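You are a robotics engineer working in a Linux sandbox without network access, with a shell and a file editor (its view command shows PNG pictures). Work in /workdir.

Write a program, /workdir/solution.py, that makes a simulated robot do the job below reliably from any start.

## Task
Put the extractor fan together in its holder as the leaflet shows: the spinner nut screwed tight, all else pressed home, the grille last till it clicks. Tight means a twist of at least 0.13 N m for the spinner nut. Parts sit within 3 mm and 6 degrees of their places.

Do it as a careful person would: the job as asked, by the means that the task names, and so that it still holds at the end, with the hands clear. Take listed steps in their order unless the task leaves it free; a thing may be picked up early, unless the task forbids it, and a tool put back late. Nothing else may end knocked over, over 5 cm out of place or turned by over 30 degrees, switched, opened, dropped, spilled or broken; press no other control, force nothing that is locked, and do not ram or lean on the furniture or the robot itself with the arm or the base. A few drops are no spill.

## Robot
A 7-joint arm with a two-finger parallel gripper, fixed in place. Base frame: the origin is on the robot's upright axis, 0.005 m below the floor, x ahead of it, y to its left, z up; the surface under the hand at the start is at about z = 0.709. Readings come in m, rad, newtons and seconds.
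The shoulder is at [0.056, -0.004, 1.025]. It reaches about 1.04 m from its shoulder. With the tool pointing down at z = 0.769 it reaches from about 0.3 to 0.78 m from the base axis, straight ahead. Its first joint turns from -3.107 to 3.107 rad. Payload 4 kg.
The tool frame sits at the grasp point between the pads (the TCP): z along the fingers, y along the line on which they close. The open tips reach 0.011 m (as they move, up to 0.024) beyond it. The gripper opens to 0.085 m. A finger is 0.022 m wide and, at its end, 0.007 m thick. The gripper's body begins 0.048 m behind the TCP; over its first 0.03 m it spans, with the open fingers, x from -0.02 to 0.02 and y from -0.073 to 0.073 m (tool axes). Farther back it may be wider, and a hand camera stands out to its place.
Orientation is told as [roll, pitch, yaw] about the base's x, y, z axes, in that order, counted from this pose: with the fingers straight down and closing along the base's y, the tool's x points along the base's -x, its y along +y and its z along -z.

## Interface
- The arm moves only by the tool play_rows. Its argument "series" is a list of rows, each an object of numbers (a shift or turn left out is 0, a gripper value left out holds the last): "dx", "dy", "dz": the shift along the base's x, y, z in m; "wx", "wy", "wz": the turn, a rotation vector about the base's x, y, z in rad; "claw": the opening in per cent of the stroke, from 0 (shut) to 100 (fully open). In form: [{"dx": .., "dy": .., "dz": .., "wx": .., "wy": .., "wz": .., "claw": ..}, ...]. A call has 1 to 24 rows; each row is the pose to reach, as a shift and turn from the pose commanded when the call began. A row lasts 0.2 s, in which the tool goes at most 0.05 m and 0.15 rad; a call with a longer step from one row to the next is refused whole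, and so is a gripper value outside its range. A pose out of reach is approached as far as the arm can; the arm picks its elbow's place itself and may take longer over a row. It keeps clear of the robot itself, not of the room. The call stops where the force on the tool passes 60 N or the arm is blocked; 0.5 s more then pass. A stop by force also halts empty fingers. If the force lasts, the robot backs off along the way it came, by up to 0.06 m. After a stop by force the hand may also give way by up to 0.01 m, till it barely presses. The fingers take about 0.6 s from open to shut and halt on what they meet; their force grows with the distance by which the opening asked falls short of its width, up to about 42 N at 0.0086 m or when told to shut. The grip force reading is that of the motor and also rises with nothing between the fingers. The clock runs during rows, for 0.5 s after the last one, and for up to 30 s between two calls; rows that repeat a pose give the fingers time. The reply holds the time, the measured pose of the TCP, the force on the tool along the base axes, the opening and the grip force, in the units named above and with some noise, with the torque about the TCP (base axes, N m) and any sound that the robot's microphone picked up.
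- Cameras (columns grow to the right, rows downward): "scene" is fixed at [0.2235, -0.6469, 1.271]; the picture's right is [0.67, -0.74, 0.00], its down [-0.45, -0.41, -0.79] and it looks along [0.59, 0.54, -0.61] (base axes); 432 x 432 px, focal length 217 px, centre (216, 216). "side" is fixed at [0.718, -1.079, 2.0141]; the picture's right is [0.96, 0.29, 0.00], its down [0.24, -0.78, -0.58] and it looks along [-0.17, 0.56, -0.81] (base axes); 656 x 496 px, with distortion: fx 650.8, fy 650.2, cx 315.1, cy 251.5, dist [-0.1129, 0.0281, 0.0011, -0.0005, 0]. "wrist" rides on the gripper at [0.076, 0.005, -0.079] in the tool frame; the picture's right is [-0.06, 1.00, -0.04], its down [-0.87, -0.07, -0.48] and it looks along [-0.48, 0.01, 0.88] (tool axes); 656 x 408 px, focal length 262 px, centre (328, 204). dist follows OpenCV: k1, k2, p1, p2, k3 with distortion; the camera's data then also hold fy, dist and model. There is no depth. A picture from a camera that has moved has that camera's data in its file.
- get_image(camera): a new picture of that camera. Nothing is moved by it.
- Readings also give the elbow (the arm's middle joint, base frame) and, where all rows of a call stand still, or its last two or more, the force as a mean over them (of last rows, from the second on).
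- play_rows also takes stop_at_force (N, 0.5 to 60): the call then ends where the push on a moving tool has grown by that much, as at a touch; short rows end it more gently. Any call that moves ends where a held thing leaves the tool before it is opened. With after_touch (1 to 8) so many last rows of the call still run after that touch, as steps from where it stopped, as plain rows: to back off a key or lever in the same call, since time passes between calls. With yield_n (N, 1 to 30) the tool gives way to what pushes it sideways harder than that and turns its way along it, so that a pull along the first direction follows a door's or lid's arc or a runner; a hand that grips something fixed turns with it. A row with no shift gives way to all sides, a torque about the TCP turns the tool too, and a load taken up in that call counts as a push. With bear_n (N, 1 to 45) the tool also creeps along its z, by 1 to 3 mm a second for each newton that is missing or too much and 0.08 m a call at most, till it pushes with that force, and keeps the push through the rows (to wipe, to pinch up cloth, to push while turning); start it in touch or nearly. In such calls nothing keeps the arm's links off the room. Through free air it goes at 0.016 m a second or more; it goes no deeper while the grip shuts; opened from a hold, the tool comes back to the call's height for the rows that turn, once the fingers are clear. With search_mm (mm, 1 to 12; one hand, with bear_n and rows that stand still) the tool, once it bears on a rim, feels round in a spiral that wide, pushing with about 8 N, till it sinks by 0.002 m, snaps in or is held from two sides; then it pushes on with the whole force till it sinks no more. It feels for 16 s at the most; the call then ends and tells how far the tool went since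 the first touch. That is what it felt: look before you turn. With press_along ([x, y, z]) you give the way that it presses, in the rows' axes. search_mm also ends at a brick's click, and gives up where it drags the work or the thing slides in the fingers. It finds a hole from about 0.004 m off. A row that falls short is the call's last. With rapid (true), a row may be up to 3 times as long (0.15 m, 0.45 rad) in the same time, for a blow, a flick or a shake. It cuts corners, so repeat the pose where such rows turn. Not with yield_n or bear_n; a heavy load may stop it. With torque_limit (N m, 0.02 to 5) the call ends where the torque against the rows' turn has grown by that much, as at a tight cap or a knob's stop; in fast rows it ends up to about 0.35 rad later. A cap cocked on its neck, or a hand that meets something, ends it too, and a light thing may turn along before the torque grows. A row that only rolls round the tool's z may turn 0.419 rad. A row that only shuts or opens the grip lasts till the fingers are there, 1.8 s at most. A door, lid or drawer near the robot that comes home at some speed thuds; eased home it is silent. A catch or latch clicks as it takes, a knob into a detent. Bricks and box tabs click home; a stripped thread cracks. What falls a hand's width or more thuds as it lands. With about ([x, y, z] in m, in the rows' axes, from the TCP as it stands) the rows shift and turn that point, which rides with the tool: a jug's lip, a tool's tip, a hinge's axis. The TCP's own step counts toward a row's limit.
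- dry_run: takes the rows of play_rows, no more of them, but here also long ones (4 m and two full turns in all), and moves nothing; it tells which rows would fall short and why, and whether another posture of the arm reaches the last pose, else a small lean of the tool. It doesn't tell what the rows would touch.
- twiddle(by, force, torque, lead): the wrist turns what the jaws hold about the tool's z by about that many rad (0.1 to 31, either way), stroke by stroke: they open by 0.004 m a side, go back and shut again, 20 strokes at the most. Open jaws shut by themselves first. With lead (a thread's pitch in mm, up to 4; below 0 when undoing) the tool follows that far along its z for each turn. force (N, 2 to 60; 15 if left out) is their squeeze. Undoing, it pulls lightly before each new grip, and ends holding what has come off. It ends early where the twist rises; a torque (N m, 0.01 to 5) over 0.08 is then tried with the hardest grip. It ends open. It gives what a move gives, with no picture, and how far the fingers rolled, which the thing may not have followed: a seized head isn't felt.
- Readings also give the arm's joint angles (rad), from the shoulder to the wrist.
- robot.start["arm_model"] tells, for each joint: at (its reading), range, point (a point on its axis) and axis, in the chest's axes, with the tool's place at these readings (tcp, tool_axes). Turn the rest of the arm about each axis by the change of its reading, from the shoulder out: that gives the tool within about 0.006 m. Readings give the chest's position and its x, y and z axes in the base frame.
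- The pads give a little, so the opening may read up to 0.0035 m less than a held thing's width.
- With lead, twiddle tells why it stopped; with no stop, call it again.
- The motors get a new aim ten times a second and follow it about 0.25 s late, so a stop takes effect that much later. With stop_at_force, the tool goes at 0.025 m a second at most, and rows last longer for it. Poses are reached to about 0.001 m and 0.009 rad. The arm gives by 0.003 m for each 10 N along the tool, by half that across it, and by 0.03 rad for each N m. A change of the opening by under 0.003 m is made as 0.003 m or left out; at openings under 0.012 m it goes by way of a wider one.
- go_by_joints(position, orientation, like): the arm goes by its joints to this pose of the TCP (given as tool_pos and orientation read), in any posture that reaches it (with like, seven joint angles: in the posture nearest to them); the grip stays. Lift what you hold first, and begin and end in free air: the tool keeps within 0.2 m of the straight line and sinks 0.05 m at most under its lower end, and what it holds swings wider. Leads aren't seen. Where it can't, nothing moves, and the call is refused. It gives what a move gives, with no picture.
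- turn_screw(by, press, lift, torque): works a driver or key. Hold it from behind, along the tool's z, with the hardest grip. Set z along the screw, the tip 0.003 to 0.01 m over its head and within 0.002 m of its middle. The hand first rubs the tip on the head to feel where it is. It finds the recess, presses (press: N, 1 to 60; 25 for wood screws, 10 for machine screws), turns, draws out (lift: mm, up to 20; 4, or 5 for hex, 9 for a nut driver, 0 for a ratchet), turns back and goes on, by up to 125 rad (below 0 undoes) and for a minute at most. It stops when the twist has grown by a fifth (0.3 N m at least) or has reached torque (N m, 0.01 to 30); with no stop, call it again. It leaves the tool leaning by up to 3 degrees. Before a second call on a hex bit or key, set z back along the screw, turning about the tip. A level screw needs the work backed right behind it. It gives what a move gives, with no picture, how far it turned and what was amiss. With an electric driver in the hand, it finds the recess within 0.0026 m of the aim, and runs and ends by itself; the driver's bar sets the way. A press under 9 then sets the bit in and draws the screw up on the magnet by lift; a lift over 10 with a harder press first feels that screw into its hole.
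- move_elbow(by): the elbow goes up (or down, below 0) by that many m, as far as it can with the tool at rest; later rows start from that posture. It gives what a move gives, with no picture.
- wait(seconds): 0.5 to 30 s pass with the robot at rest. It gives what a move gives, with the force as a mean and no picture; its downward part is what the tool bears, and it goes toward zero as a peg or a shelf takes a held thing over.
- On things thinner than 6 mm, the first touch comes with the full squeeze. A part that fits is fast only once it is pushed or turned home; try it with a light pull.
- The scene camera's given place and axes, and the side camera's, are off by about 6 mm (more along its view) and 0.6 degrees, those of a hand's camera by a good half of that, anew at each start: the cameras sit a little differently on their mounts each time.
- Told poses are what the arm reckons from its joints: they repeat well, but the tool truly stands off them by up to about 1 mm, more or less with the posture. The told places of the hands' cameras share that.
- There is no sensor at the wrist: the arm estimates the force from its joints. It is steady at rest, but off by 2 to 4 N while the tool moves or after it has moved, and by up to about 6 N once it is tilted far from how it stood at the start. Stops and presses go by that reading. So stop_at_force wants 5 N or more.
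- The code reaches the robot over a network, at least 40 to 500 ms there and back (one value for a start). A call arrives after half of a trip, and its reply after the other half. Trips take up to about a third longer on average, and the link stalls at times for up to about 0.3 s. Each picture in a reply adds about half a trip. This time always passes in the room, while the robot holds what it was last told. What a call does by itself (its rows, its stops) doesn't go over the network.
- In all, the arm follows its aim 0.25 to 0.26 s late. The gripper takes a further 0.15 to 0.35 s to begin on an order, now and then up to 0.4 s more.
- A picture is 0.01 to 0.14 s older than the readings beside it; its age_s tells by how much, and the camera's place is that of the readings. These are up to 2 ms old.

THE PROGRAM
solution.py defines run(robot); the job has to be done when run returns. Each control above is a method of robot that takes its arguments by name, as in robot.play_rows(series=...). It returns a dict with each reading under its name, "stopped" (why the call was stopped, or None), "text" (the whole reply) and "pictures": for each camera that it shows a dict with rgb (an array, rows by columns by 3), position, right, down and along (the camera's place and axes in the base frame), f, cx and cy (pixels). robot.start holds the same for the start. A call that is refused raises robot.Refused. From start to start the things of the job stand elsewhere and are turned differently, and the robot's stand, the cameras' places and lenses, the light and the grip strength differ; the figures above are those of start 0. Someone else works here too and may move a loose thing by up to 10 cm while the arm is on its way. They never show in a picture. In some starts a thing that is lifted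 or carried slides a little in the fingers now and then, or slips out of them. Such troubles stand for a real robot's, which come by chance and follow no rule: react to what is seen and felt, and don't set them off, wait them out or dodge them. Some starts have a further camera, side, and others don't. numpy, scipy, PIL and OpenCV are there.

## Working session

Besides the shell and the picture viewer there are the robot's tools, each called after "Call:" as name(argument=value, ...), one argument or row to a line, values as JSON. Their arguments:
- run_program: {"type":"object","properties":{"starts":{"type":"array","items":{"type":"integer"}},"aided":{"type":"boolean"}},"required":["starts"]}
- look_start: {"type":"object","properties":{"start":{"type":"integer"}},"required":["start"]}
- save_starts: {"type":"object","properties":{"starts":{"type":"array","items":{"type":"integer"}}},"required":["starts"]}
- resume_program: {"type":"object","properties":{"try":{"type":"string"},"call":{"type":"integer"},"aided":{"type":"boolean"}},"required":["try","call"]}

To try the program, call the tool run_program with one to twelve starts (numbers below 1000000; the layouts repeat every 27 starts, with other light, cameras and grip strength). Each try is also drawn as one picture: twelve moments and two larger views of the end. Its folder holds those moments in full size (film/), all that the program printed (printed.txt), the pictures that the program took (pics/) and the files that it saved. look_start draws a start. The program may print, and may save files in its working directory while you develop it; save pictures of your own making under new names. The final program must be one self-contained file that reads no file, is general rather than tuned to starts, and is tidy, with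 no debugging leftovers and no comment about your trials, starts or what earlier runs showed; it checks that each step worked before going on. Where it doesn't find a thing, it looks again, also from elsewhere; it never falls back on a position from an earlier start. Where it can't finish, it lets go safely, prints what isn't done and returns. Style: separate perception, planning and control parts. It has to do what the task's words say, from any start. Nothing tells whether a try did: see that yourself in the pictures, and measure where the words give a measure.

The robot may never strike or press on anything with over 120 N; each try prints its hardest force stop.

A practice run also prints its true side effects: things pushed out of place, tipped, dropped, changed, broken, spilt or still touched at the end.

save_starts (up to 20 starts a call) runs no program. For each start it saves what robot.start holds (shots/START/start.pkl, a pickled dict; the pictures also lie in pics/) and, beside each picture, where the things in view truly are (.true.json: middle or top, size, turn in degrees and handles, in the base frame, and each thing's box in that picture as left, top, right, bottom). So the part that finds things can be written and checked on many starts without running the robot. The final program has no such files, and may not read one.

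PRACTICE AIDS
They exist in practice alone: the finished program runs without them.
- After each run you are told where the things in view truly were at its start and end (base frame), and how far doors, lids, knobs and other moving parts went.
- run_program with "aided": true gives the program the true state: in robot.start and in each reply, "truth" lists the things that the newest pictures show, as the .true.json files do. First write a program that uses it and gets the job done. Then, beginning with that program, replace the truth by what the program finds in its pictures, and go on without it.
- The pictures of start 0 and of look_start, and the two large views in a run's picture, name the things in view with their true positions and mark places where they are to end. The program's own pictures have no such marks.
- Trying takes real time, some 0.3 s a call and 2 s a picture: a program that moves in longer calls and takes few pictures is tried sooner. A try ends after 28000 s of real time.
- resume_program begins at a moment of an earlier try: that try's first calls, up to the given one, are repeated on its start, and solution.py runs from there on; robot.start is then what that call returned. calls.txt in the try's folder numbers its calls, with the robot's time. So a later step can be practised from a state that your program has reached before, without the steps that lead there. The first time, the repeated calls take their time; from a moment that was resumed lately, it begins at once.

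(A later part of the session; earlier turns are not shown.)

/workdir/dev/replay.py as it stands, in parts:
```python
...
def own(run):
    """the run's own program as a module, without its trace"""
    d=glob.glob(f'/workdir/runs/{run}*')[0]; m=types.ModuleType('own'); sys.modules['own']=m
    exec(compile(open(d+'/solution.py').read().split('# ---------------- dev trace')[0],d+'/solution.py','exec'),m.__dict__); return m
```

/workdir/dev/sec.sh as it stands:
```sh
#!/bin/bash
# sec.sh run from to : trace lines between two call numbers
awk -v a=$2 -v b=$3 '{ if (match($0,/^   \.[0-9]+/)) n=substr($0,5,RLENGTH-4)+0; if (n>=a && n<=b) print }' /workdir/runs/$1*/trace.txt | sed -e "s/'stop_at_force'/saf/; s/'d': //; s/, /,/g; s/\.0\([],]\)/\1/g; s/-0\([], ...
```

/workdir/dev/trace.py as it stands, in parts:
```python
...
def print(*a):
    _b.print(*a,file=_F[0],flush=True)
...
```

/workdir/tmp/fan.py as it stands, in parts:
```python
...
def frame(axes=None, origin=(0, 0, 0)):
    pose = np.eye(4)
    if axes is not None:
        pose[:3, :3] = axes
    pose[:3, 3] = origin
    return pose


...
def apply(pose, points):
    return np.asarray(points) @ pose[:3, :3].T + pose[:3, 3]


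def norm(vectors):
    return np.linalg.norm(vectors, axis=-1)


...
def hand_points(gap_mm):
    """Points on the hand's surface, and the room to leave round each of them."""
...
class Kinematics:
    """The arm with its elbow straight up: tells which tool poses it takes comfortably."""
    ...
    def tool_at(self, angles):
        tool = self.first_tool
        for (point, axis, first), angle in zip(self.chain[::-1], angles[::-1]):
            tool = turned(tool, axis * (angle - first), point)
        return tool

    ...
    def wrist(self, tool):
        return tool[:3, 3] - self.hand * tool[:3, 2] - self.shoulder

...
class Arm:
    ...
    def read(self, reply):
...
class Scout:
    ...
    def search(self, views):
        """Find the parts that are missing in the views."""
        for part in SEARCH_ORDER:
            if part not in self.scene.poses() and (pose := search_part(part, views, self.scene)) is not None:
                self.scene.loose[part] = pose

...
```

```bash
cd /workdir && export OMP_NUM_THREADS=1 OPENBLAS_NUM_THREADS=1 && cat > tmp/q161.py <<'E'
import pickle,numpy as np
np.set_printoptions(precision=3,suppress=True,linewidth=200)
start,log=pickle.load(open('runs/025_start161/log.pkl','rb'))
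print(start['chest position'],start['tool_pos']); 
for k,v in start['arm_model'].items(): print(k,v)
for i in list(range(100,110))+list(range(122,134)):
    n,k,d=log[i]
    if n=='go_by_joints':
        print(i+1,np.array(k['position']),np.array(k['orientation']),np.array(k['like']), d if isinstance(d,str) else (np.array(d['joint angles']),d['elbow']))
E
python3 tmp/q161.py; ls runs/025_start161 runs/025_start161/film; python3 dev/rep.py 025_start161
```

```text
[-0.0002, -0.0001, 1.025] [0.3317, -0.1777, 1.1877]
at [-0.00454, 0.02217, 0.60388, 1.38649, -0.01274, 1.7366, -2.53492]
range [[-3.05433, 3.05433], [-2.19911, 2.19911], [-3.05433, 3.05433], [0.03491, 2.53073], [-3.05433, 3.05433], [-2.04204, 2.04204], [-3.05433, 3.05433]]
point [[0.06, 0.0, -0.1284], [0.06, -0.0054, 0.0], [0.0646, -0.0118, 0.2103], [0.0729, -0.0066, 0.4206], [0.2455, -0.1184, 0.4549], [0.3315, -0.1778, 0.4724], [0.3316, -0.1777, 0.305]]
axis [[0.0, 0.0, 1.0], [0.0045, 1.0, 0.0], [-0.0222, 0.0001, -0.9998], [0.5714, 0.8206, -0.0126], [-0.8105, 0.5619, -0.1652], [0.5697, 0.8218, 0.0], [-0.0002, 0.0001, 1.0]]
slides [False, False, False, False, False, False, False]
tcp [0.3316, -0.1777, 0.1629]
tool_axes [[-1.0, -0.0005, -0.0002], [-0.0005, 1.0, -0.0001], [0.0002, -0.0001, -1.0]]
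101 [ 0.33  -0.12   1.066] [0.    0.3   0.524] [-0.21   0.126  0.     1.705  0.199  1.537 -2.438] (array([-0.188,  0.124,  0.026,  1.707,  0.199,  1.536, -2.433]), [0.11, -0.0151, 1.4423])
103 [ 0.277 -0.14   1.056] [ 0.  -0.2  0. ] [-0.733 -0.23   0.     2.043 -0.144  1.183 -2.364] it found no way there; nothing moved
104 [ 0.297 -0.129  1.058] [0.008 0.047 0.276] [-0.46  -0.053  0.013  1.875  0.027  1.36  -2.399] (array([-0.328, -0.061,  0.141,  1.881,  0.033,  1.36 , -2.403]), [0.035, 0.003, 1.445])
105 [ 0.277 -0.14   1.056] [ 0.  -0.2  0. ] [-0.733 -0.23   0.     2.043 -0.144  1.183 -2.364] it found no way there; nothing moved
106 [ 0.285 -0.133  1.056] [ 0.01  -0.082  0.142] [-0.53  -0.146  0.07   1.962 -0.056  1.272 -2.384] (array([-0.529, -0.147,  0.07 ,  1.962, -0.052,  1.272, -2.384]), [0.005, 0.026, 1.441])
107 [ 0.277 -0.14   1.056] [ 0.  -0.2  0. ] [-0.733 -0.23   0.     2.043 -0.144  1.183 -2.364] it found no way there; nothing moved
108 [ 0.281 -0.136  1.056] [ 0.005 -0.142  0.073] [-0.631 -0.189  0.035  2.002 -0.098  1.228 -2.374] (array([-0.627, -0.19 ,  0.037,  2.005, -0.096,  1.223, -2.374]), [-0.0079, 0.042, 1.438])
109 [ 0.277 -0.14   1.056] [ 0.  -0.2  0. ] [-0.733 -0.23   0.     2.043 -0.144  1.183 -2.364] it found no way there; nothing moved
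123 [ 0.322 -0.113  1.066] [0.    0.3   0.785] [-0.146  0.064  0.     1.775  0.24   1.487 -2.252] (array([-0.19 ,  0.066, -0.042,  1.772,  0.241,  1.489, -2.25 ]), [0.086, -0.011, 1.4451])
125 [ 0.276 -0.14   1.056] [ 0.  -0.2  0. ] [-0.734 -0.231  0.     2.043 -0.144  1.184 -2.362] it found no way there; nothing moved
126 [ 0.292 -0.124  1.056] [-0.018  0.05   0.405] [-0.462 -0.082 -0.021  1.907  0.048  1.336 -2.306] (array([-0.445, -0.084,  0.   ,  1.908,  0.047,  1.337, -2.3  ]), [0.026, 0.01, 1.444])
127 [ 0.276 -0.14   1.056] [ 0.  -0.2  0. ] [-0.734 -0.231  0.     2.043 -0.144  1.184 -2.362] it found no way there; nothing moved
128 [ 0.283 -0.131  1.055] [-0.013 -0.077  0.208] [-0.59  -0.157  0.     1.975 -0.049  1.26  -2.331] (array([-0.59 , -0.157,  0.002,  1.974, -0.049,  1.264, -2.327]), [0.002, 0.032, 1.4401])
129 [ 0.276 -0.14   1.056] [ 0.  -0.2  0. ] [-0.734 -0.231  0.     2.043 -0.144  1.184 -2.362] it found no way there; nothing moved
130 [ 0.28  -0.135  1.055] [-0.007 -0.138  0.106] [-0.662 -0.194  0.001  2.008 -0.097  1.224 -2.345] (array([-0.618, -0.195,  0.035,  2.009, -0.089,  1.223, -2.36 ]), [-0.0089, 0.0431, 1.438])
131 [ 0.276 -0.14   1.056] [ 0.  -0.2  0. ] [-0.734 -0.231  0.     2.043 -0.144  1.184 -2.362] it found no way there; nothing moved
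runs/025_start161:
calls.txt
events.pkl
film
film.png
log.pkl
pics
printed.txt
solution.py
trace.txt

runs/025_start161/film:
00_0s.png
01_32s.png
02_68s.png
03_106s.png
04_133s.png
05_171s.png
06_229s.png
07_295s.png
08_365s.png
09_460s.png
10_576s.png
11_699s.png
025_start161 BAD t699 n441 cpu 77 mem 351 mot:rrM! imp:
    .103 refused
    .105 refused
    .107 refused
    .109 refused
    .109 impeller: go_by_joints was refused: it found no way there; nothing moved
    .125 refused
    .127 refused
    .129 refused
    .131 refused
    .131 impeller: go_by_joints was refused: it found no way there; nothing moved
```

```bash
cd /workdir && export OMP_NUM_THREADS=1 OPENBLAS_NUM_THREADS=1 && cat dev/build.sh dev/legs.py; ls tmp | head -80; cat > tmp/self.py <<'E'
import sys,pickle,numpy as np
sys.path.insert(0,'/workdir/dev'); sys.path.insert(0,'/workdir/tmp')
import replay
fan=replay.own('025_start161')
np.set_printoptions(precision=3,suppress=True,linewidth=200)
start,log=pickle.load(open('runs/025_start161/log.pkl','rb'))
K=fan.Kinematics(start)
def seg(p,a,b):
    t=np.clip((p-a)@(b-a)/((b-a)@(b-a)),0,1); return fan.norm(p-a-np.outer(t,b-a))
for i in (100,103,105,107,108,129,130):
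    n,k,d=log[i]; q=np.array(k['like']); T=K.tool_at(q)
    loc=fan.hand_points(85)[0]; P=fan.apply(T,loc)
    col=seg(P,K.shoulder-0.3*fan.Z,K.shoulder)
    el=K.shoulder+K.upper*np.array([np.sin(q[1])*np.cos(q[0]),np.sin(q[1])*np.sin(q[0]),np.cos(q[1])])
    up=seg(P,K.shoulder,el)
    print(i+1,isinstance(d,str),col.min(),loc[col.argmin()],up.min(),loc[up.argmin()],K.wrist(T),fan.norm(K.wrist(T)[:2]))
E
python3 tmp/self.py
```

```text
#!/bin/bash
# build.sh [final]
cd /workdir; if [ "$1" = final ]; then cat src/*.py > solution.py; else cat src/*.py dev/trace.py > solution.py; fi; python3 -B -c "import solution" && wc -l solution.py
import pickle,glob,numpy as np
out=[]
for d in sorted(glob.glob('/workdir/runs/01[78]*')+glob.glob('/workdir/runs/022*')):
    try: start,log=pickle.load(open(d+'/log.pkl','rb'))
    except FileNotFoundError: continue
    st={k:start[k] for k in('arm_model','chest position')}
    j=np.array(start['joint angles']); leg=None; gf=0
    for n,kw,r in log:
        if n=='go_by_joints':
            if leg is None: leg=[d[-12:],st,j,None,gf>15]
            leg[3]=np.array(kw['like'])
        elif leg: out.append(leg); leg=None
        if isinstance(r,dict) and 'joint angles' in r: j=np.array(r['joint angles']); gf=r['gripper_force']*(r['finger_gap']>.002)
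pickle.dump(out,open('/workdir/tmp/legs.pkl','wb')); print(len(out),sum(l[4] for l in out))
a.png
a.txt
b.png
cal.npy
cramp.txt
e1.py
e2.py
e3.py
e4.py
e5.py
e6.py
f_gri,hum.png
f_gri.png
f_hum,cap.png
f_mot,imp,spi.png
f_mot.png
fan.py
g.py
h.py
house.pkl
layouts.py
legs.pkl
m.png
o1.txt
p1.txt
p2.txt
q.py
q161.py
r111.py
scenes.pkl
t_parts.txt
t_plan.txt
101 False 0.24859802258175975 [ 0.013  0.075 -0.034] 0.2110449310642182 [ 0.08   0.046 -0.144] [ 0.349 -0.073  0.336] 0.3565975980614264
104 False 0.2239951108751638 [ 0.104  0.019 -0.074] 0.19665928827086554 [ 0.08   0.046 -0.144] [ 0.252 -0.128  0.342] 0.28226257925052667
106 False 0.19884611941874022 [ 0.104  0.019 -0.074] 0.18537591244641244 [ 0.104  0.019 -0.074] [ 0.201 -0.14   0.34 ] 0.24477197643879284
108 False 0.1877506128216722 [ 0.104  0.019 -0.074] 0.17845415221753663 [ 0.104  0.019 -0.074] [ 0.178 -0.141  0.338] 0.22661861433607017
109 True 0.1774915095549611 [ 0.104  0.019 -0.074] 0.17161068919539435 [ 0.104  0.019 -0.074] [ 0.156 -0.139  0.334] 0.20915548782712026
130 False 0.18761565081107515 [ 0.104  0.019 -0.074] 0.1789018781554647 [ 0.104  0.019 -0.074] [ 0.177 -0.137  0.337] 0.22395195668624518
131 True 0.17737020426818 [ 0.104  0.019 -0.074] 0.17149826812958902 [ 0.104  0.019 -0.074] [ 0.156 -0.139  0.334] 0.2089650210193978
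```

View /workdir/runs/025_start161/film/11_699s.png

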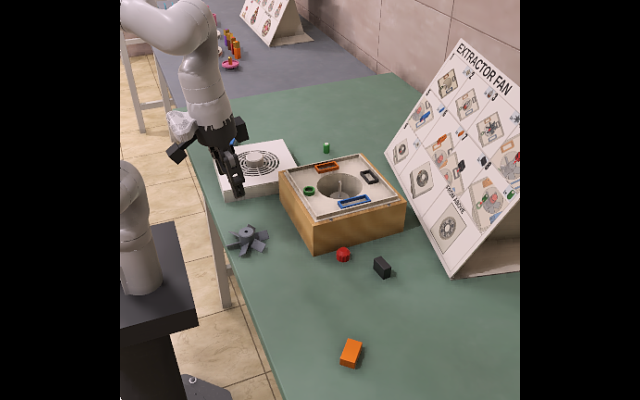

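```bash
cd /workdir && export OMP_NUM_THREADS=1 OPENBLAS_NUM_THREADS=1 && cat > tmp/gbj.py <<'E'
import sys,pickle,glob,numpy as np
sys.path.insert(0,'/workdir/dev')
import replay
fan=replay.own('025_start161')
np.set_printoptions(precision=3,suppress=True,linewidth=200)
rows=[]
for d in sorted(glob.glob('runs/02[2345]*')):
    try: start,log=pickle.load(open(d+'/log.pkl','rb'))
    except FileNotFoundError: continue
    K=fan.Kinematics(start); j=np.array(start['joint angles'])
    for i,(n,k,r) in enumerate(log):
        if n=='go_by_joints':
            q=np.array(k['like']); T=K.tool_at(q)
            rows.append((d[5:],i+1,isinstance(r,str),fan.norm(K.wrist(T)[:2]),fan.norm(T[:2,3]),np.abs(q-j).max(),q,j,np.array(k['position']),np.array(k['orientation'])))
        if isinstance(r,dict) and 'joint angles' in r: j=np.array(r['joint angles'])
pickle.dump(rows,open('tmp/gbj.pkl','wb'))
print(len(rows),sum(r[2] for r in rows))
ok=sorted([r for r in rows if not r[2]],key=lambda r:r[3])
for r in ok[:8]: print(r[:3],np.round(r[3:6],3),r[6])
print()
seen=0
for r in rows:
    if r[2] and ('161' not in r[0] or (seen:=seen+1)<3): print(r[:3],np.round(r[3:6],3),r[6],r[7],r[9])
E
python3 tmp/gbj.py
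```

```text
4130 77
('022_start131', 85, False) [0.204 0.32  0.872] [-1.061 -0.117  0.     2.322 -0.316  0.749  1.012]
('025_start161', 115, False) [0.205 0.349 0.442] [ 0.408 -0.254  0.     1.668  0.118  1.452 -0.406]
('025_start161', 137, False) [0.205 0.349 0.445] [ 0.408 -0.254  0.     1.668  0.118  1.452 -0.406]
('025_start161', 159, False) [0.205 0.349 0.437] [ 0.408 -0.254  0.     1.668  0.118  1.452 -0.406]
('025_start161', 181, False) [0.205 0.349 0.435] [ 0.408 -0.254  0.     1.668  0.118  1.452 -0.406]
('025_start161', 203, False) [0.205 0.349 0.493] [ 0.408 -0.254  0.     1.668  0.118  1.452 -0.406]
('025_start161', 225, False) [0.205 0.349 0.425] [ 0.408 -0.254  0.     1.668  0.118  1.452 -0.406]
('025_start161', 247, False) [0.205 0.349 0.423] [ 0.408 -0.254  0.     1.668  0.118  1.452 -0.406]

('022_start125', 383, True) [0.579 0.571 3.609] [-1.208  1.246  0.     1.287 -0.946  1.41   2.591] [-0.946  0.81   0.009  1.841 -1.007  0.55  -1.018] [ 0.     1.091 -2.334]
('022_start125', 741, True) [0.315 0.155 0.824] [0.046 0.939 0.013 2.282 0.293 0.836 1.058] [-0.326  0.737  0.003  2.25  -0.442  0.723  0.234] [-0.853 -0.387 -1.57 ]
('022_start125', 742, True) [0.325 0.177 0.412] [-0.14   0.838  0.008  2.266 -0.075  0.78   0.646] [-0.326  0.737  0.003  2.25  -0.442  0.723  0.234] [-0.502 -0.572 -2.566]
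('022_start125', 744, True) [0.325 0.177 0.225] [-0.14   0.838  0.008  2.266 -0.075  0.78   0.646] [-0.243  0.789 -0.01   2.26  -0.243  0.745  0.421] [-0.502 -0.572 -2.566]
('022_start125', 746, True) [0.325 0.177 0.124] [-0.14   0.838  0.008  2.266 -0.075  0.78   0.646] [-0.199  0.813 -0.012  2.265 -0.15   0.759  0.522] [-0.502 -0.572 -2.566]
('022_start127', 326, True) [0.595 0.511 3.536] [-1.216  1.22   0.     1.234 -0.735  1.582  2.641] [-1.012  0.742  0.     1.874 -0.819  0.693 -0.895] [-0.     1.091 -2.074]
('022_start129', 63, True) [0.478 0.559 1.397] [-1.791  0.753  0.     1.739  0.036  0.35  -0.073] [-1.351  1.223  0.038  1.894 -1.026 -1.047  0.003] [0.    0.3   1.309]
('022_start130', 492, True) [0.658 0.504 3.783] [-1.542  1.135 -0.021  0.928 -0.641  1.97   2.547] [-1.175  0.314  0.056  2.133 -0.929  0.604 -1.236] [ 0.116  1.094 -2.083]
('023_start136', 240, True) [0.396 0.589 1.197] [-1.067  0.795  0.     2.037 -1.237 -0.963  0.331] [-1.403  0.553  0.026  2.04  -0.911 -0.23  -0.866] [-0.     1.091  1.01 ]
('023_start140', 150, True) [0.615 0.51  3.586] [-1.161  0.942  0.     1.137 -0.723  1.902  2.432] [-0.988  0.087  0.024  2.124 -0.55   1.058 -1.154] [ 0.     1.091 -1.944]
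('023_start142', 70, True) [0.609 0.557 3.387] [-0.306  1.257  0.     1.161 -0.794  1.574  2.579] [-0.094  0.883  0.002  1.517 -0.517  1.012 -0.808] [ 0.     1.091 -1.241]
('024_start147', 90, True) [0.407 0.587 1.179] [-1.164  0.484  0.     1.92   1.031  0.352  1.69 ] [-1.337  0.518  0.01   1.941  0.937 -0.052  0.511] [ 0.    -0.621 -1.698]
('025_start154', 171, True) [0.602 0.526 3.503] [-1.187  1.228  0.     1.201 -0.76   1.587  2.609] [-1.     0.74   0.016  1.878 -0.827  0.698 -0.894] [-0.     1.091 -2.077]
('025_start161', 103, True) [0.209 0.311 0.545] [-0.733 -0.23   0.     2.043 -0.144  1.183 -2.364] [-0.188  0.124  0.026  1.707  0.199  1.536 -2.433] [ 0.  -0.2  0. ]
('025_start161', 105, True) [0.209 0.311 0.405] [-0.733 -0.23   0.     2.043 -0.144  1.183 -2.364] [-0.328 -0.061  0.141  1.881  0.033  1.36  -2.403] [ 0.  -0.2  0. ]
```

```bash
cd /workdir && export OMP_NUM_THREADS=1 OPENBLAS_NUM_THREADS=1 && cat > tmp/gbj2.py <<'E'
import sys,pickle,glob,numpy as np
sys.path.insert(0,'/workdir/dev')
import replay
fan=replay.own('025_start161')
from scipy.spatial.transform import Rotation as R
np.set_printoptions(precision=3,suppress=True,linewidth=200)
rows=pickle.load(open('tmp/gbj.pkl','rb'))
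def seg(p,a,b):
    t=np.clip((p-a)@(b-a)/((b-a)@(b-a)),0,1); return fan.norm(p-a-np.outer(t,b-a))
S=np.array([.06,0,1.025]); out=[]
for r in rows:
    T=fan.frame(R.from_euler('xyz',r[9]).as_matrix(),r[8])@fan.TOOL_DOWN; q=r[6]
    loc=fan.hand_points(60)[0]; P=fan.apply(T,loc)
    col=seg(P,S-0.3*fan.Z,S)
    el=S+.42*np.array([np.sin(q[1])*np.cos(q[0]),np.sin(q[1])*np.sin(q[0]),np.cos(q[1])])
    up=seg(P,S,el)
    out.append((round(min(col.min(),up.min()),3),round(col.min(),3),round(up.min(),3),r[0],r[1],r[2],loc[col.argmin()],P[col.argmin()]))
out.sort(key=lambda o:o[0]); k=0
for o in out[:330]:
    if '161' in o[3] and o[4]>110: continue
    k+=1
    if k<25: print(*o)
E
python3 tmp/gbj2.py
```

```text
0.064 0.064 0.182 022_start125 741 True [ 0.011 -0.037  0.019] [ 0.102 -0.049  0.781]
0.092 0.092 0.177 022_start125 742 True [-0.011 -0.034  0.019] [0.148 0.026 0.769]
0.092 0.092 0.177 022_start125 744 True [-0.011 -0.034  0.019] [0.148 0.026 0.769]
0.092 0.092 0.177 022_start125 746 True [-0.011 -0.034  0.019] [0.148 0.026 0.769]
0.101 0.101 0.191 022_start125 267 False [ 0.013  0.064 -0.028] [0.16  0.016 0.819]
0.118 0.118 0.18 022_start125 745 False [-0.011  0.03   0.019] [ 0.176 -0.017  0.744]
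0.121 0.161 0.121 022_start129 326 False [-0.044  0.044 -0.355] [0.204 0.072 0.981]
0.121 0.19 0.121 023_start138 238 False [-0.044 -0.044 -0.355] [ 0.039 -0.165  1.116]
0.124 0.19 0.124 022_start129 325 False [-0.044 -0.044 -0.355] [0.235 0.072 1.044]
0.128 0.183 0.128 023_start138 229 False [-0.044 -0.044 -0.355] [ 0.026 -0.176  1.063]
0.13 0.183 0.13 023_start139 185 False [-0.044 -0.044 -0.355] [ 0.215 -0.097  1.029]
0.131 0.198 0.131 025_start156 213 False [-0.044 -0.044 -0.355] [ 0.252 -0.047  1.043]
0.132 0.132 0.185 022_start125 743 False [-0.011  0.037  0.019] [ 0.191 -0.012  0.744]
0.133 0.21 0.133 022_start129 332 False [ 0.044  0.044 -0.355] [0.26  0.066 0.99 ]
0.133 0.22 0.133 023_start138 230 False [-0.044 -0.044 -0.355] [-0.096 -0.155  0.954]
0.133 0.205 0.133 023_start139 184 False [-0.044  0.044 -0.355] [ 0.242 -0.08   1.077]
0.136 0.178 0.136 025_start156 214 False [-0.044  0.044 -0.355] [0.238 0.009 0.977]
0.138 0.223 0.138 023_start139 186 False [ 0.009 -0.044 -0.355] [ 0.168 -0.195  0.958]
0.139 0.163 0.139 024_start149 133 False [ 0.08  -0.046 -0.176] [0.217 0.039 1.04 ]
0.14 0.21 0.14 022_start125 268 False [ 0.026 -0.044 -0.336] [ 0.168 -0.181  0.938]
0.14 0.215 0.14 023_start138 228 False [-0.044  0.044 -0.355] [ 0.045 -0.196  1.112]
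0.142 0.164 0.142 023_start141 50 False [-0.044  0.044 -0.355] [0.221 0.032 0.857]
0.142 0.232 0.142 023_start142 523 False [-0.044 -0.044 -0.317] [0.236 0.081 1.152]
0.143 0.223 0.143 025_start156 340 False [-0.044 -0.044 -0.355] [ 0.213 -0.15   1.088]
```

```bash
cd /workdir && bash dev/sec.sh 025_start157 155 232 | cut -c1-230
```

```text
.155 play {[0,0,0]} t471 [442,-497.6,940.3] [0,0,0.26] F [0,-1,-2] g0.0 
.156 go_b  t473 [440.8,-497.2,934.1] [0,0,0.26] F [0,-2,0] g0.0 
.157 play {[0.2,-0.1,-2.5]} t474 [440.8,-497.3,931.9] [0,0,0.26] F [0,-1,0] g0.0 
.158 play {saf: 6,[0,0,-24.4]} t477 [441.2,-497.8,913.7] [0,0,0.26] F [0,-1,0] g0.0 row 13: F
.159 play {[0,0,26.2]} t478 [441.2,-497.6,939.9] [0,0,0.26] F [0,-1,-2] g0.0 
== timer module call 159 cpu 35
.160 play {[0,0,0]} t480 [441.2,-497.6,939.7] [0,0,0.26] F [-1,-1,-2] g84.8 
.161 go_b  t482 [403.3,-306.5,947] [0,0.3,0] F [-1,0,0] g84.8 
.162 pic ([0.367,-0.304,0.794],-22,90)
.163 go_b  t489 [354.1,-363.1,924.6] [0,-0.4,1.31] F [-1,-1,0] g84.8 
.164 pic ([0.367,-0.304,0.794],-22,90)
MARK [(0,[0.1]),(0,[]),(1,[0.009,0.015]),(-1,[])]
.165 go_b  t496 [377.9,-252,924.7] [0,-0.4,-1.83] F [0,-1,0] g84.8 
.166 pic ([0.367,-0.304,0.794],-22,90)
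MARK [(1,[0.007,0.011,0.019]),(-1,[]),(0,[]),(0,[0.27])]
MARK [(1,[0.007,0.011,0.019]),(-1,[]),(0,[]),(0,[0.27])]
PLAN [367.5,-303.4,794] flips 1 ('to',[352,-331],1) pitch 0.0 w [26.9,44.9]
.167 play {[0,0,0]} t499 [377.8,-252,924.3] [0,-0.4,-1.83] F [0,-1,0] g44.7 
.168 go_b  t502 [367.7,-304.3,866.5] [0,0,2.9] F [-1,0,0] g44.7 
.169 pic ([0.367,-0.304,0.794],-22,90)
.170 play {saf: 10,[-0.1,0.9,-55.2]} t505 [367.5,-302.5,811] [0,0,2.9] F [0,0,0] g44.7 
.171 play {[0,0,0]} t507 [367.5,-302.5,810.9] [0,0,2.9] F [0,0,0] g26.8 
.172 play {[0,0,55]} t508 [367.4,-302.7,866.3] [0,0,2.9] F [0,0,-1] g26.8 
.173 go_b  t510 [346.5,-336,866.2] [0,0,2.44] F [0,0,0] g0.0 the held thing left the tool
timer module: it left the fingers
.174 play {[0,0,0]} t512 [346.6,-335.8,866.2] [0,0,2.45] F [0,0,0] g8.1 
.175 play {[0,0,73.7]} t513 [347,-335.4,940] [0,0,2.45] F [-1,0,-2] g8.1 
.176 play {[0,0,0]} t515 [346.9,-335.5,939.9] [0,0,2.45] F [0,0,-2] g85.3 
.177 go_b  t524 [328.1,-328.8,981.1] [0,-0.2,-0.52] F [1,0,-2] g85.3 
.178 pic ([0.35,-0.328,0.794],-116,90)
.179 go_b  t528 [343.9,-344.3,983.1] [0,-0.1,0.78] F [0,-2,-1] g85.3 
.180 pic ([0.35,-0.328,0.794],-116,90)
.181 go_b  t533 [354.7,-339.6,982.8] [0,-0.1,2.35] F [0,-1,-1] g85.3 
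.182 pic ([0.35,-0.328,0.794],-116,90)
.183 go_b  t538 [350.8,-328.1,983.3] [0,-0.1,-2.36] F [0,-1,-1] g85.3 
.184 pic ([0.35,-0.328,0.794],-116,90)
FALLEN timer module ([-54,-185,-71],90,'s0.67','table') ('true',[-54,-185,-71],90)
.185 go_b  t543 [317.8,-342.5,946.6] [0,0.3,-2.62] F [1,1,0] g85.3 
.186 pic ([0.35,-0.328,0.794],-116,90)
.187 go_b  t552 [321.8,-381.9,925] [0,-0.4,1.05] F [0,1,0] g85.3 
.188 pic ([0.35,-0.328,0.794],-116,90)
MARK [(1,[0.019,0.009]),(-1,[]),(0,[]),(0,[0.304])]
MARK [(1,[0.019,0.009]),(-1,[]),(0,[]),(0,[0.304])]
PLAN [350.3,-327.1,794] flips 1 ('to',[354,-333],1) pitch 0.0 w [26.9,44.9]
.189 play {[0,0,0]} t554 [321.8,-381.9,925] [0,-0.4,1.05] F [0,0,0] g45.2 
.190 go_b  t558 [350.7,-326.8,866.7] [0,0,2.7] F [-1,-1,2] g45.2 
.191 pic ([0.35,-0.328,0.794],-116,90)
.192 play {saf: 10,[-0.5,-0.2,-55.4]} t562 [349.3,-327.7,810.4] [0,0,2.69] F [0,-1,-1] g45.2 
.193 play {[0,0,0]} t563 [350,-327.2,810.7] [0,0,2.69] F [0,-2,0] g0.0 
timer module: the fingers shut to 0.0 mm instead of 26.9 mm
.194 play {[0,0,0]} t564 [350,-327.2,810.7] [0,0,2.69] F [0,-2,0] g8.1 
.195 play {[0,0,129.2]} t566 [349.7,-327.1,940.5] [0,0,2.69] F [-1,-1,-1] g8.1 
.196 play {[0,0,0]} t567 [349.8,-327.3,940.3] [0,0,2.69] F [-1,-1,-1] g85.3 
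.197 go_b  t576 [341.4,-328.1,983.2] [0,-0.1,-0.26] F [-1,-1,0] g85.3 
.198 pic ([0.288,-0.35,0.794],54,90)
.199 go_b  t581 [348.8,-335.9,982.9] [0,-0.1,1.04] F [-1,-1,0] g85.3 
.200 pic ([0.288,-0.35,0.794],54,90)
.201 go_b  t586 [358.8,-328.6,983.4] [0,-0.1,2.62] F [-1,-1,-1] g85.3 
.202 pic ([0.288,-0.35,0.794],54,90)
.203 go_b  t591 [351.3,-319,983] [0,-0.1,-2.1] F [0,-2,-2] g85.3 
.204 pic ([0.288,-0.35,0.794],54,90)
FALLEN timer module ([6,-212,-71],90,'s0.67','table') ('true',[6,-212,-71],90)
.205 go_b  t598 [252.8,-356.2,946.8] [0,0.3,-2.88] F [0,0,-1] g85.3 
.206 pic ([0.288,-0.35,0.794],54,90)
.207 go_b  t606 [259.9,-404.5,924.4] [0,-0.4,1.05] F [1,0,0] g85.3 
.208 pic ([0.288,-0.35,0.794],54,90)
MARK [(1,[0.027,0.007]),(-1,[]),(0,[]),(0,[0.307])]
MARK [(1,[0.027,0.007]),(-1,[]),(0,[]),(0,[0.307])]
PLAN [288.4,-349.6,794] flips 1 ('to',[300,-383],0) pitch 28.0 w [59,77]
.209 play {[0,0,0]} t608 [259.9,-404.4,924.6] [0,-0.4,1.05] F [1,0,0] g77.2 
.210 go_b  t610 [285.4,-355.7,864.6] [0,-0.48,1.1] F [0,-2,0] g77.2 
.211 pic ([0.288,-0.35,0.794],54,90)
.212 play {saf: 10,[-0.3,-0.5,-55.1]} t613 [284.9,-356.2,809.3] [0,-0.48,1.1] F [-1,-1,0] g77.2 
.213 play {[0,0,0]} t615 [284.3,-356.4,809.6] [0,-0.48,1.1] F [-1,0,0] g59.3 
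.214 play {[0,0,55]} t616 [284.9,-356.6,864.4] [0,-0.48,1.1] F [-1,0,-1] g59.3 
.215 go_b  t622 [289.3,-359.7,895.5] [-0.74,0.06,2.41] F [-1,0,1] g59.3 
.216 go_b  t625 [291.3,-370.9,879.2] [-0.54,0.55,2.91] F [0,0,0] g5.7 the held thing left the tool heard: thud
timer module: it left the fingers
.217 play {[0,0,0]} t626 [291.2,-370.6,878.7] [-0.55,0.55,2.9] F [1,-1,0] g12.7 
.218 play {[0,0,60.7]} t627 [290.7,-370.8,939.8] [-0.55,0.55,2.9] F [-2,-1,0] g12.7 
.219 play {[0,0,0]} t629 [290.7,-370.7,939.8] [-0.55,0.55,2.9] F [-2,-1,0] g85.3 
.220 go_b  t632 [217.3,-338.5,944.3] [0,0.8,2.88] F [2,-3,1] g85.3 
.221 pic ([0.162,0.055,0.055],62,90)
.222 go_b  t642 [302.1,-372.7,982.5] [0,-0.1,1.31] F [0,-1,-1] g85.3 
.223 pic ([0.162,0.055,0.055],152,90)
.224 go_b  t647 [309.6,-363,983.2] [0,-0.1,2.88] F [0,-1,0] g85.3 
.225 pic ([0.162,0.055,0.055],-19,90)
.226 go_b  t652 [300.4,-355.4,983.2] [0,-0.1,-1.84] F [1,-1,0] g85.3 
.227 pic ([0.162,0.055,0.055],-55,90)
FALLEN timer module ([71,1,11],3,'s0.47','mouth') ('true',[-188,-589,-810],90)
PRESS timer module tcp expected 915.7
.228 play {[0,0,0]} t657 [300.4,-355.4,983] [0,-0.1,-1.84] F [1,-1,0] g0.0 
.229 go_b  t660 [389.5,-548.2,932.9] [0,0,-1.84] F [-1,0,-2] g0.0 
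.230 play {[-0.1,0.1,-0.7]} t660 [389.4,-548.1,933.4] [0,0,-1.84] F [0,0,-1] g0.0 
.231 play {saf: 6,[0,0,-22.6]} t663 [389.4,-547.8,909.9] [0,0,-1.84] F [-1,0,-1] g0.0 
.232 play {[-1.5,2.1,-9.9]} t664 [387.9,-546,900.8] [-0.01,0.01,-1.84] F [0,0,0] g0.0 
```

View /workdir/runs/025_start157/film.png

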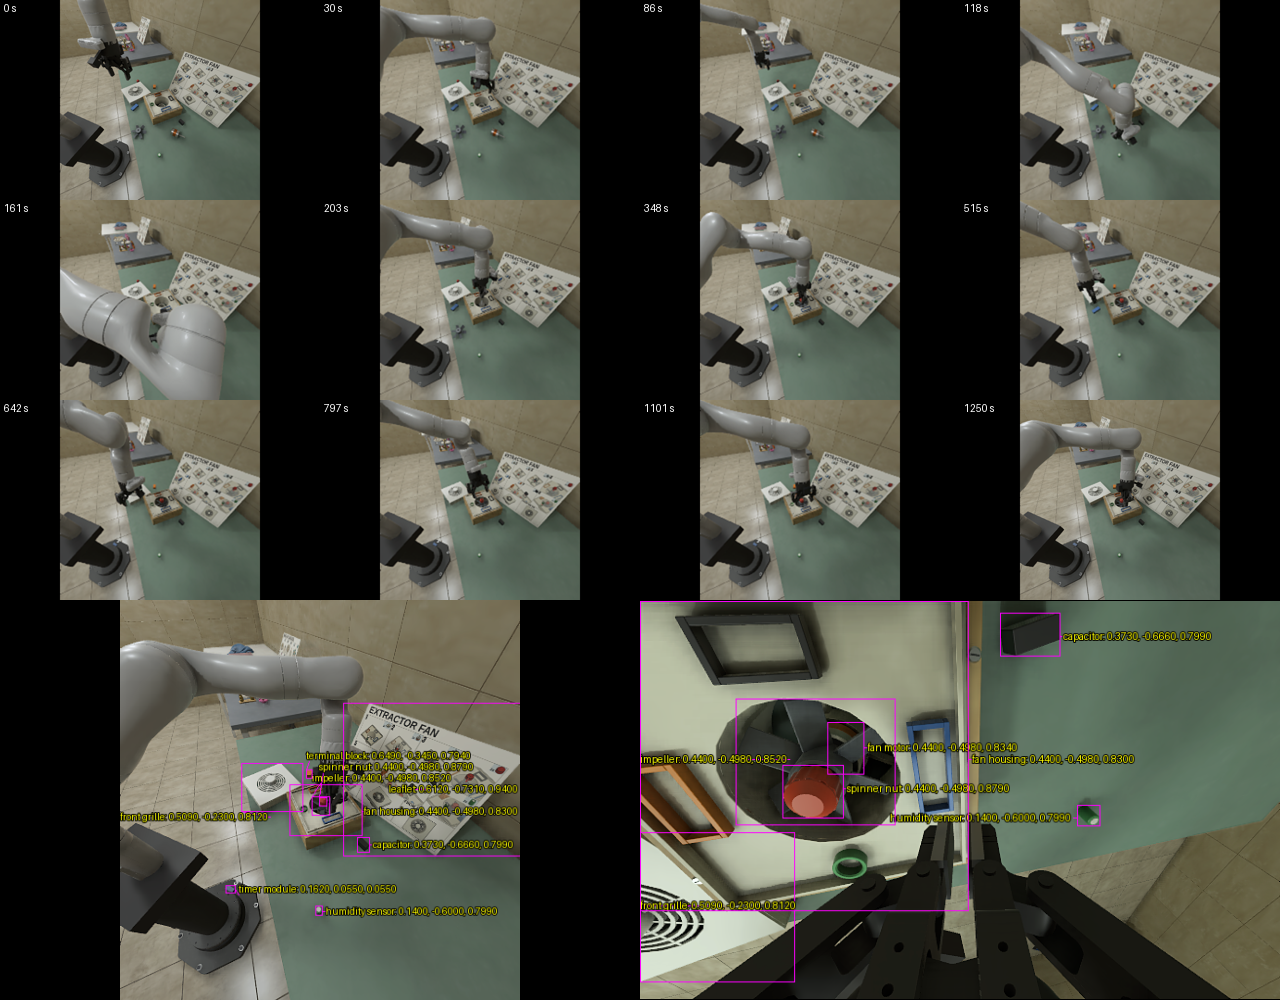

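```bash
cd /workdir && cat > dev/drops.py <<'E'
import re,glob,sys,numpy as np
for d in sorted(sum([glob.glob(f'/workdir/runs/{a}*') for a in sys.argv[1:]],[])):
    try: L=open(d+'/trace.txt').read().split('\n')
    except FileNotFoundError: continue
    part=None;plan=''
    for i,l in enumerate(L):
        if l.startswith('=='): part=l.split()[1]
        if l.startswith(' PLAN'): plan=re.sub(r'\[.*?\]','',l,count=1)
        if 'left the tool' in l and l.startswith('   .'):
            m=re.search(r'\.(\d+) (\w+).* t(\d+) (\[.*?\]) (\[.*?\]) F .* g([\d.]+)',l)
            prev=next(x for x in L[i-1::-1] if re.search(r' g[\d.]+',x)); pm=re.search(r' t(\d+) (\[.*?\]) (\[.*?\]) F .* g([\d.]+)',prev)
            nxt=next((x for x in L[i:] if ' pic (' in x),None)
            p=np.array(eval(m[4])); land=np.array(eval(re.search(r'\((\[.*?\])',nxt)[1]))*1e3 if nxt else p*np.nan
            print(d[-12:],part,m[1],m[2],'ori',m[5],'g',pm[4],'->',m[6],'land-tool',np.round(land-p),'prev',np.round(np.array(eval(pm[2]))-p),plan[5:50])
E
python3 dev/drops.py 014 015 016 017 018 019 02
```

```text
018_start117 timer 188 play ori [-0.0, -0.0, -1.5] g 18.0 -> 0.0 land-tool [  1.  -0. -74.] prev [  0.  -0. -51.]   flips 0 mount pitch 0.0 w [17.8, 35.8]
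018_start119 timer 145 play ori [-0.0, -0.0, 2.35] g 17.6 -> 0.0 land-tool [ -3.   2. -78.] prev [  0.  -1. -54.]   flips 0 mount pitch 0.0 w [17.6, 35.6]
018_start120 impeller 113 go_b ori [-0.0, -0.48, 0.46] g 33.2 -> 0.0 land-tool [ 23.  23. -80.] prev [ -14. -122.    2.]   flips 0 ('to', [197.0, -562.0], 0) pitch 29
018_start120 impeller 140 go_b ori [0.0, 0.0, 2.09] g 32.0 -> 0.0 land-tool [ 12. -10. -59.] prev [ 1.  1. 49.]   flips 0 mount pitch 0.0 w [33.1, 51.1]
022_start125 timer 343 go_b ori [-0.75, 0.19, -3.06] g 47.1 -> 11.7 land-tool [ 18. 142. -72.] prev [-1. -0. -1.]   flips 1 ('to', [485.0, -370.0], 0) pitch 28
022_start125 timer 369 play ori [0.0, 0.5, 2.98] g 48.0 -> 36.9 land-tool [ 27. -22. -28.] prev [-1.  1. 21.]   flips 1 ('to', [461.0, -308.0], 1) pitch 29
022_start125 capacitor 623 go_b ori [-0.0, -0.0, 1.57] g 14.1 -> 0.0 land-tool [  99.  262. -121.] prev [ 33. 320. -41.]   flips 0 mount pitch 0.0 w [14.2, 32.2]
022_start126 motor 68 go_b ori [-0.03, 1.07, 1.88] g 40.9 -> 5.5 land-tool [  3. -10. -42.] prev [-50. -49.   4.]   flips 1 ('to', [252.0, -633.0], 0) pitch 28
022_start126 motor 109 play ori [0.0, -0.0, 2.09] g 6.1 -> 0.0 land-tool [nan nan nan] prev [  0.   1. -55.]   flips 0 mount pitch 0.0 w [6.1, 24.1]
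022_start129 timer 197 go_b ori [0.0, -0.27, 0.75] g 53.2 -> 37.2 land-tool [-38. -21. -64.] prev [ -2. -14.   9.]   flips 1 ('to', [12.0, -596.0], 0) pitch 28.
022_start129 capacitor 441 play ori [-0.0, 0.0, -0.82] g 15.6 -> 0.0 land-tool [  5. -23. -78.] prev [ -1.  -0. -54.]   flips 0 mount pitch 0.0 w [15.7, 33.7]
022_start130 motor 65 go_b ori [-0.0, 0.0, 1.87] g 43.6 -> 5.2 land-tool [  0. -33. -56.] prev [ -2. -10.  13.]   flips 1 ('to', [242.0, -581.0], 0) pitch 28
022_start130 motor 86 play ori [-0.0, 0.0, 1.7] g 43.6 -> 16.0 land-tool [ 65.  -9. -70.] prev [  0.  -0. -54.]   flips 1 ('to', [222.0, -573.0], 1) pitch 0.
022_start130 timer 290 go_b ori [-0.76, 0.14, 2.25] g 59.2 -> 7.6 land-tool [130.  62. -77.] prev [6. 5. 5.]   flips 1 ('to', [258.0, -425.0], 0) pitch 28
022_start130 terminal 516 go_b ori [-0.03, 1.06, -2.74] g 44.0 -> 7.2 land-tool [ -7.   7. -68.] prev [-60.  87.   3.]   flips 1 ('to', [272.0, -411.0], 0) pitch 28
022_start130 terminal 540 go_b ori [-0.76, 0.1, 2.71] g 44.0 -> 0.0 land-tool [ 121. -262.  -93.] prev [ -1. -11. -25.]   flips 1 ('to', [258.0, -425.0], 0) pitch 28
022_start130 capacitor 575 go_b ori [0.02, 0.16, 2.54] g 37.2 -> 22.4 land-tool [  -5.  -30. -128.] prev [-85.  13. -46.]   flips 0 mount pitch 9.0 w [37.3, 55.3]
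022_start130 grille 787 play ori [0.0, 0.0, 2.59] g 44.0 -> 26.4 land-tool [ -2.   1. -84.] prev [  0.  -0. -51.]   flips 0 mount pitch 0.0 w [43.9, 61.9]
022_start130 grille 812 go_b ori [0.01, 0.06, 2.46] g 44.0 -> 0.0 land-tool [  -9.   19. -134.] prev [ 11. 145. -39.]   flips 0 mount pitch 0.0 w [43.9, 61.9]
023_start136 timer 187 go_b ori [-0.01, 0.0, 2.0] g 15.8 -> 0.0 land-tool [ -9.  -8. -98.] prev [-61.  18. -19.]   flips 0 mount pitch 0.0 w [15.9, 33.9]
023_start141 motor 70 go_b ori [-0.0, 0.04, 2.84] g 5.3 -> 0.0 land-tool [ -51.   12. -129.] prev [-90.  41. -47.]   flips 0 mount pitch 0.0 w [5.4, 23.4]
023_start141 timer 203 go_b ori [-0.15, 0.36, 1.63] g 49.8 -> 8.4 land-tool [  23.   -0. -107.] prev [52.  5. 20.]   flips 1 ('to', [551.0, -327.0], 1) pitch 21
023_start142 timer 187 go_b ori [0.44, 0.59, -0.4] g 50.0 -> 13.2 land-tool [  5.  86. -56.] prev [25.  6. 12.]   flips 1 ('to', [137.0, 502.0], 0) pitch 28.
023_start142 capacitor 336 go_b ori [-0.03, -0.02, 2.0] g 14.8 -> 0.0 land-tool [ -26.   30. -121.] prev [-83. -16. -40.]   flips 0 mount pitch 0.0 w [14.8, 32.8]
024_start149 timer 175 go_b ori [-0.2, -0.55, 0.01] g 61.6 -> 26.9 land-tool [ 24. -44. -65.] prev [ 13. -14.   5.]   flips 1 ('to', [530.0, -373.0], 0) pitch 54
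024_start151 motor 48 go_b ori [0.25, 0.9, 0.07] g 38.6 -> 0.0 land-tool [  5.  34. -41.] prev [16. 32.  6.]   flips 1 ('to', [83.0, -580.0], 0) pitch 28.
024_start151 motor 70 play ori [0.0, -0.0, 1.83] g 5.5 -> 0.0 land-tool [  0.  -1. -84.] prev [ -1.  -0. -56.]   flips 0 mount pitch 0.0 w [5.8, 23.8]
025_start153 terminal 237 go_b ori [0.0, 0.49, -2.8] g 21.2 -> 0.0 land-tool [  5.  -5. -74.] prev [ 64. -99.   2.]   flips 1 ('to', [229.0, -585.0], 1) pitch 29
025_start157 timer 173 go_b ori [-0.0, 0.0, 2.44] g 26.8 -> 0.0 land-tool [  4.   8. -72.] prev [21. 33.  0.]   flips 1 ('to', [352.0, -331.0], 1) pitch 0.
025_start157 timer 216 go_b ori [-0.54, 0.55, 2.91] g 59.3 -> 5.7 land-tool [-129.  426. -824.] prev [-2. 11. 16.]   flips 1 ('to', [300.0, -383.0], 0) pitch 28
025_start158 terminal 291 go_b ori [0.01, 0.09, 2.2] g 16.8 -> 0.0 land-tool [   1.  -58. -153.] prev [-95. -34. -23.]   flips 0 mount pitch 0.0 w [16.7, 34.7]
```

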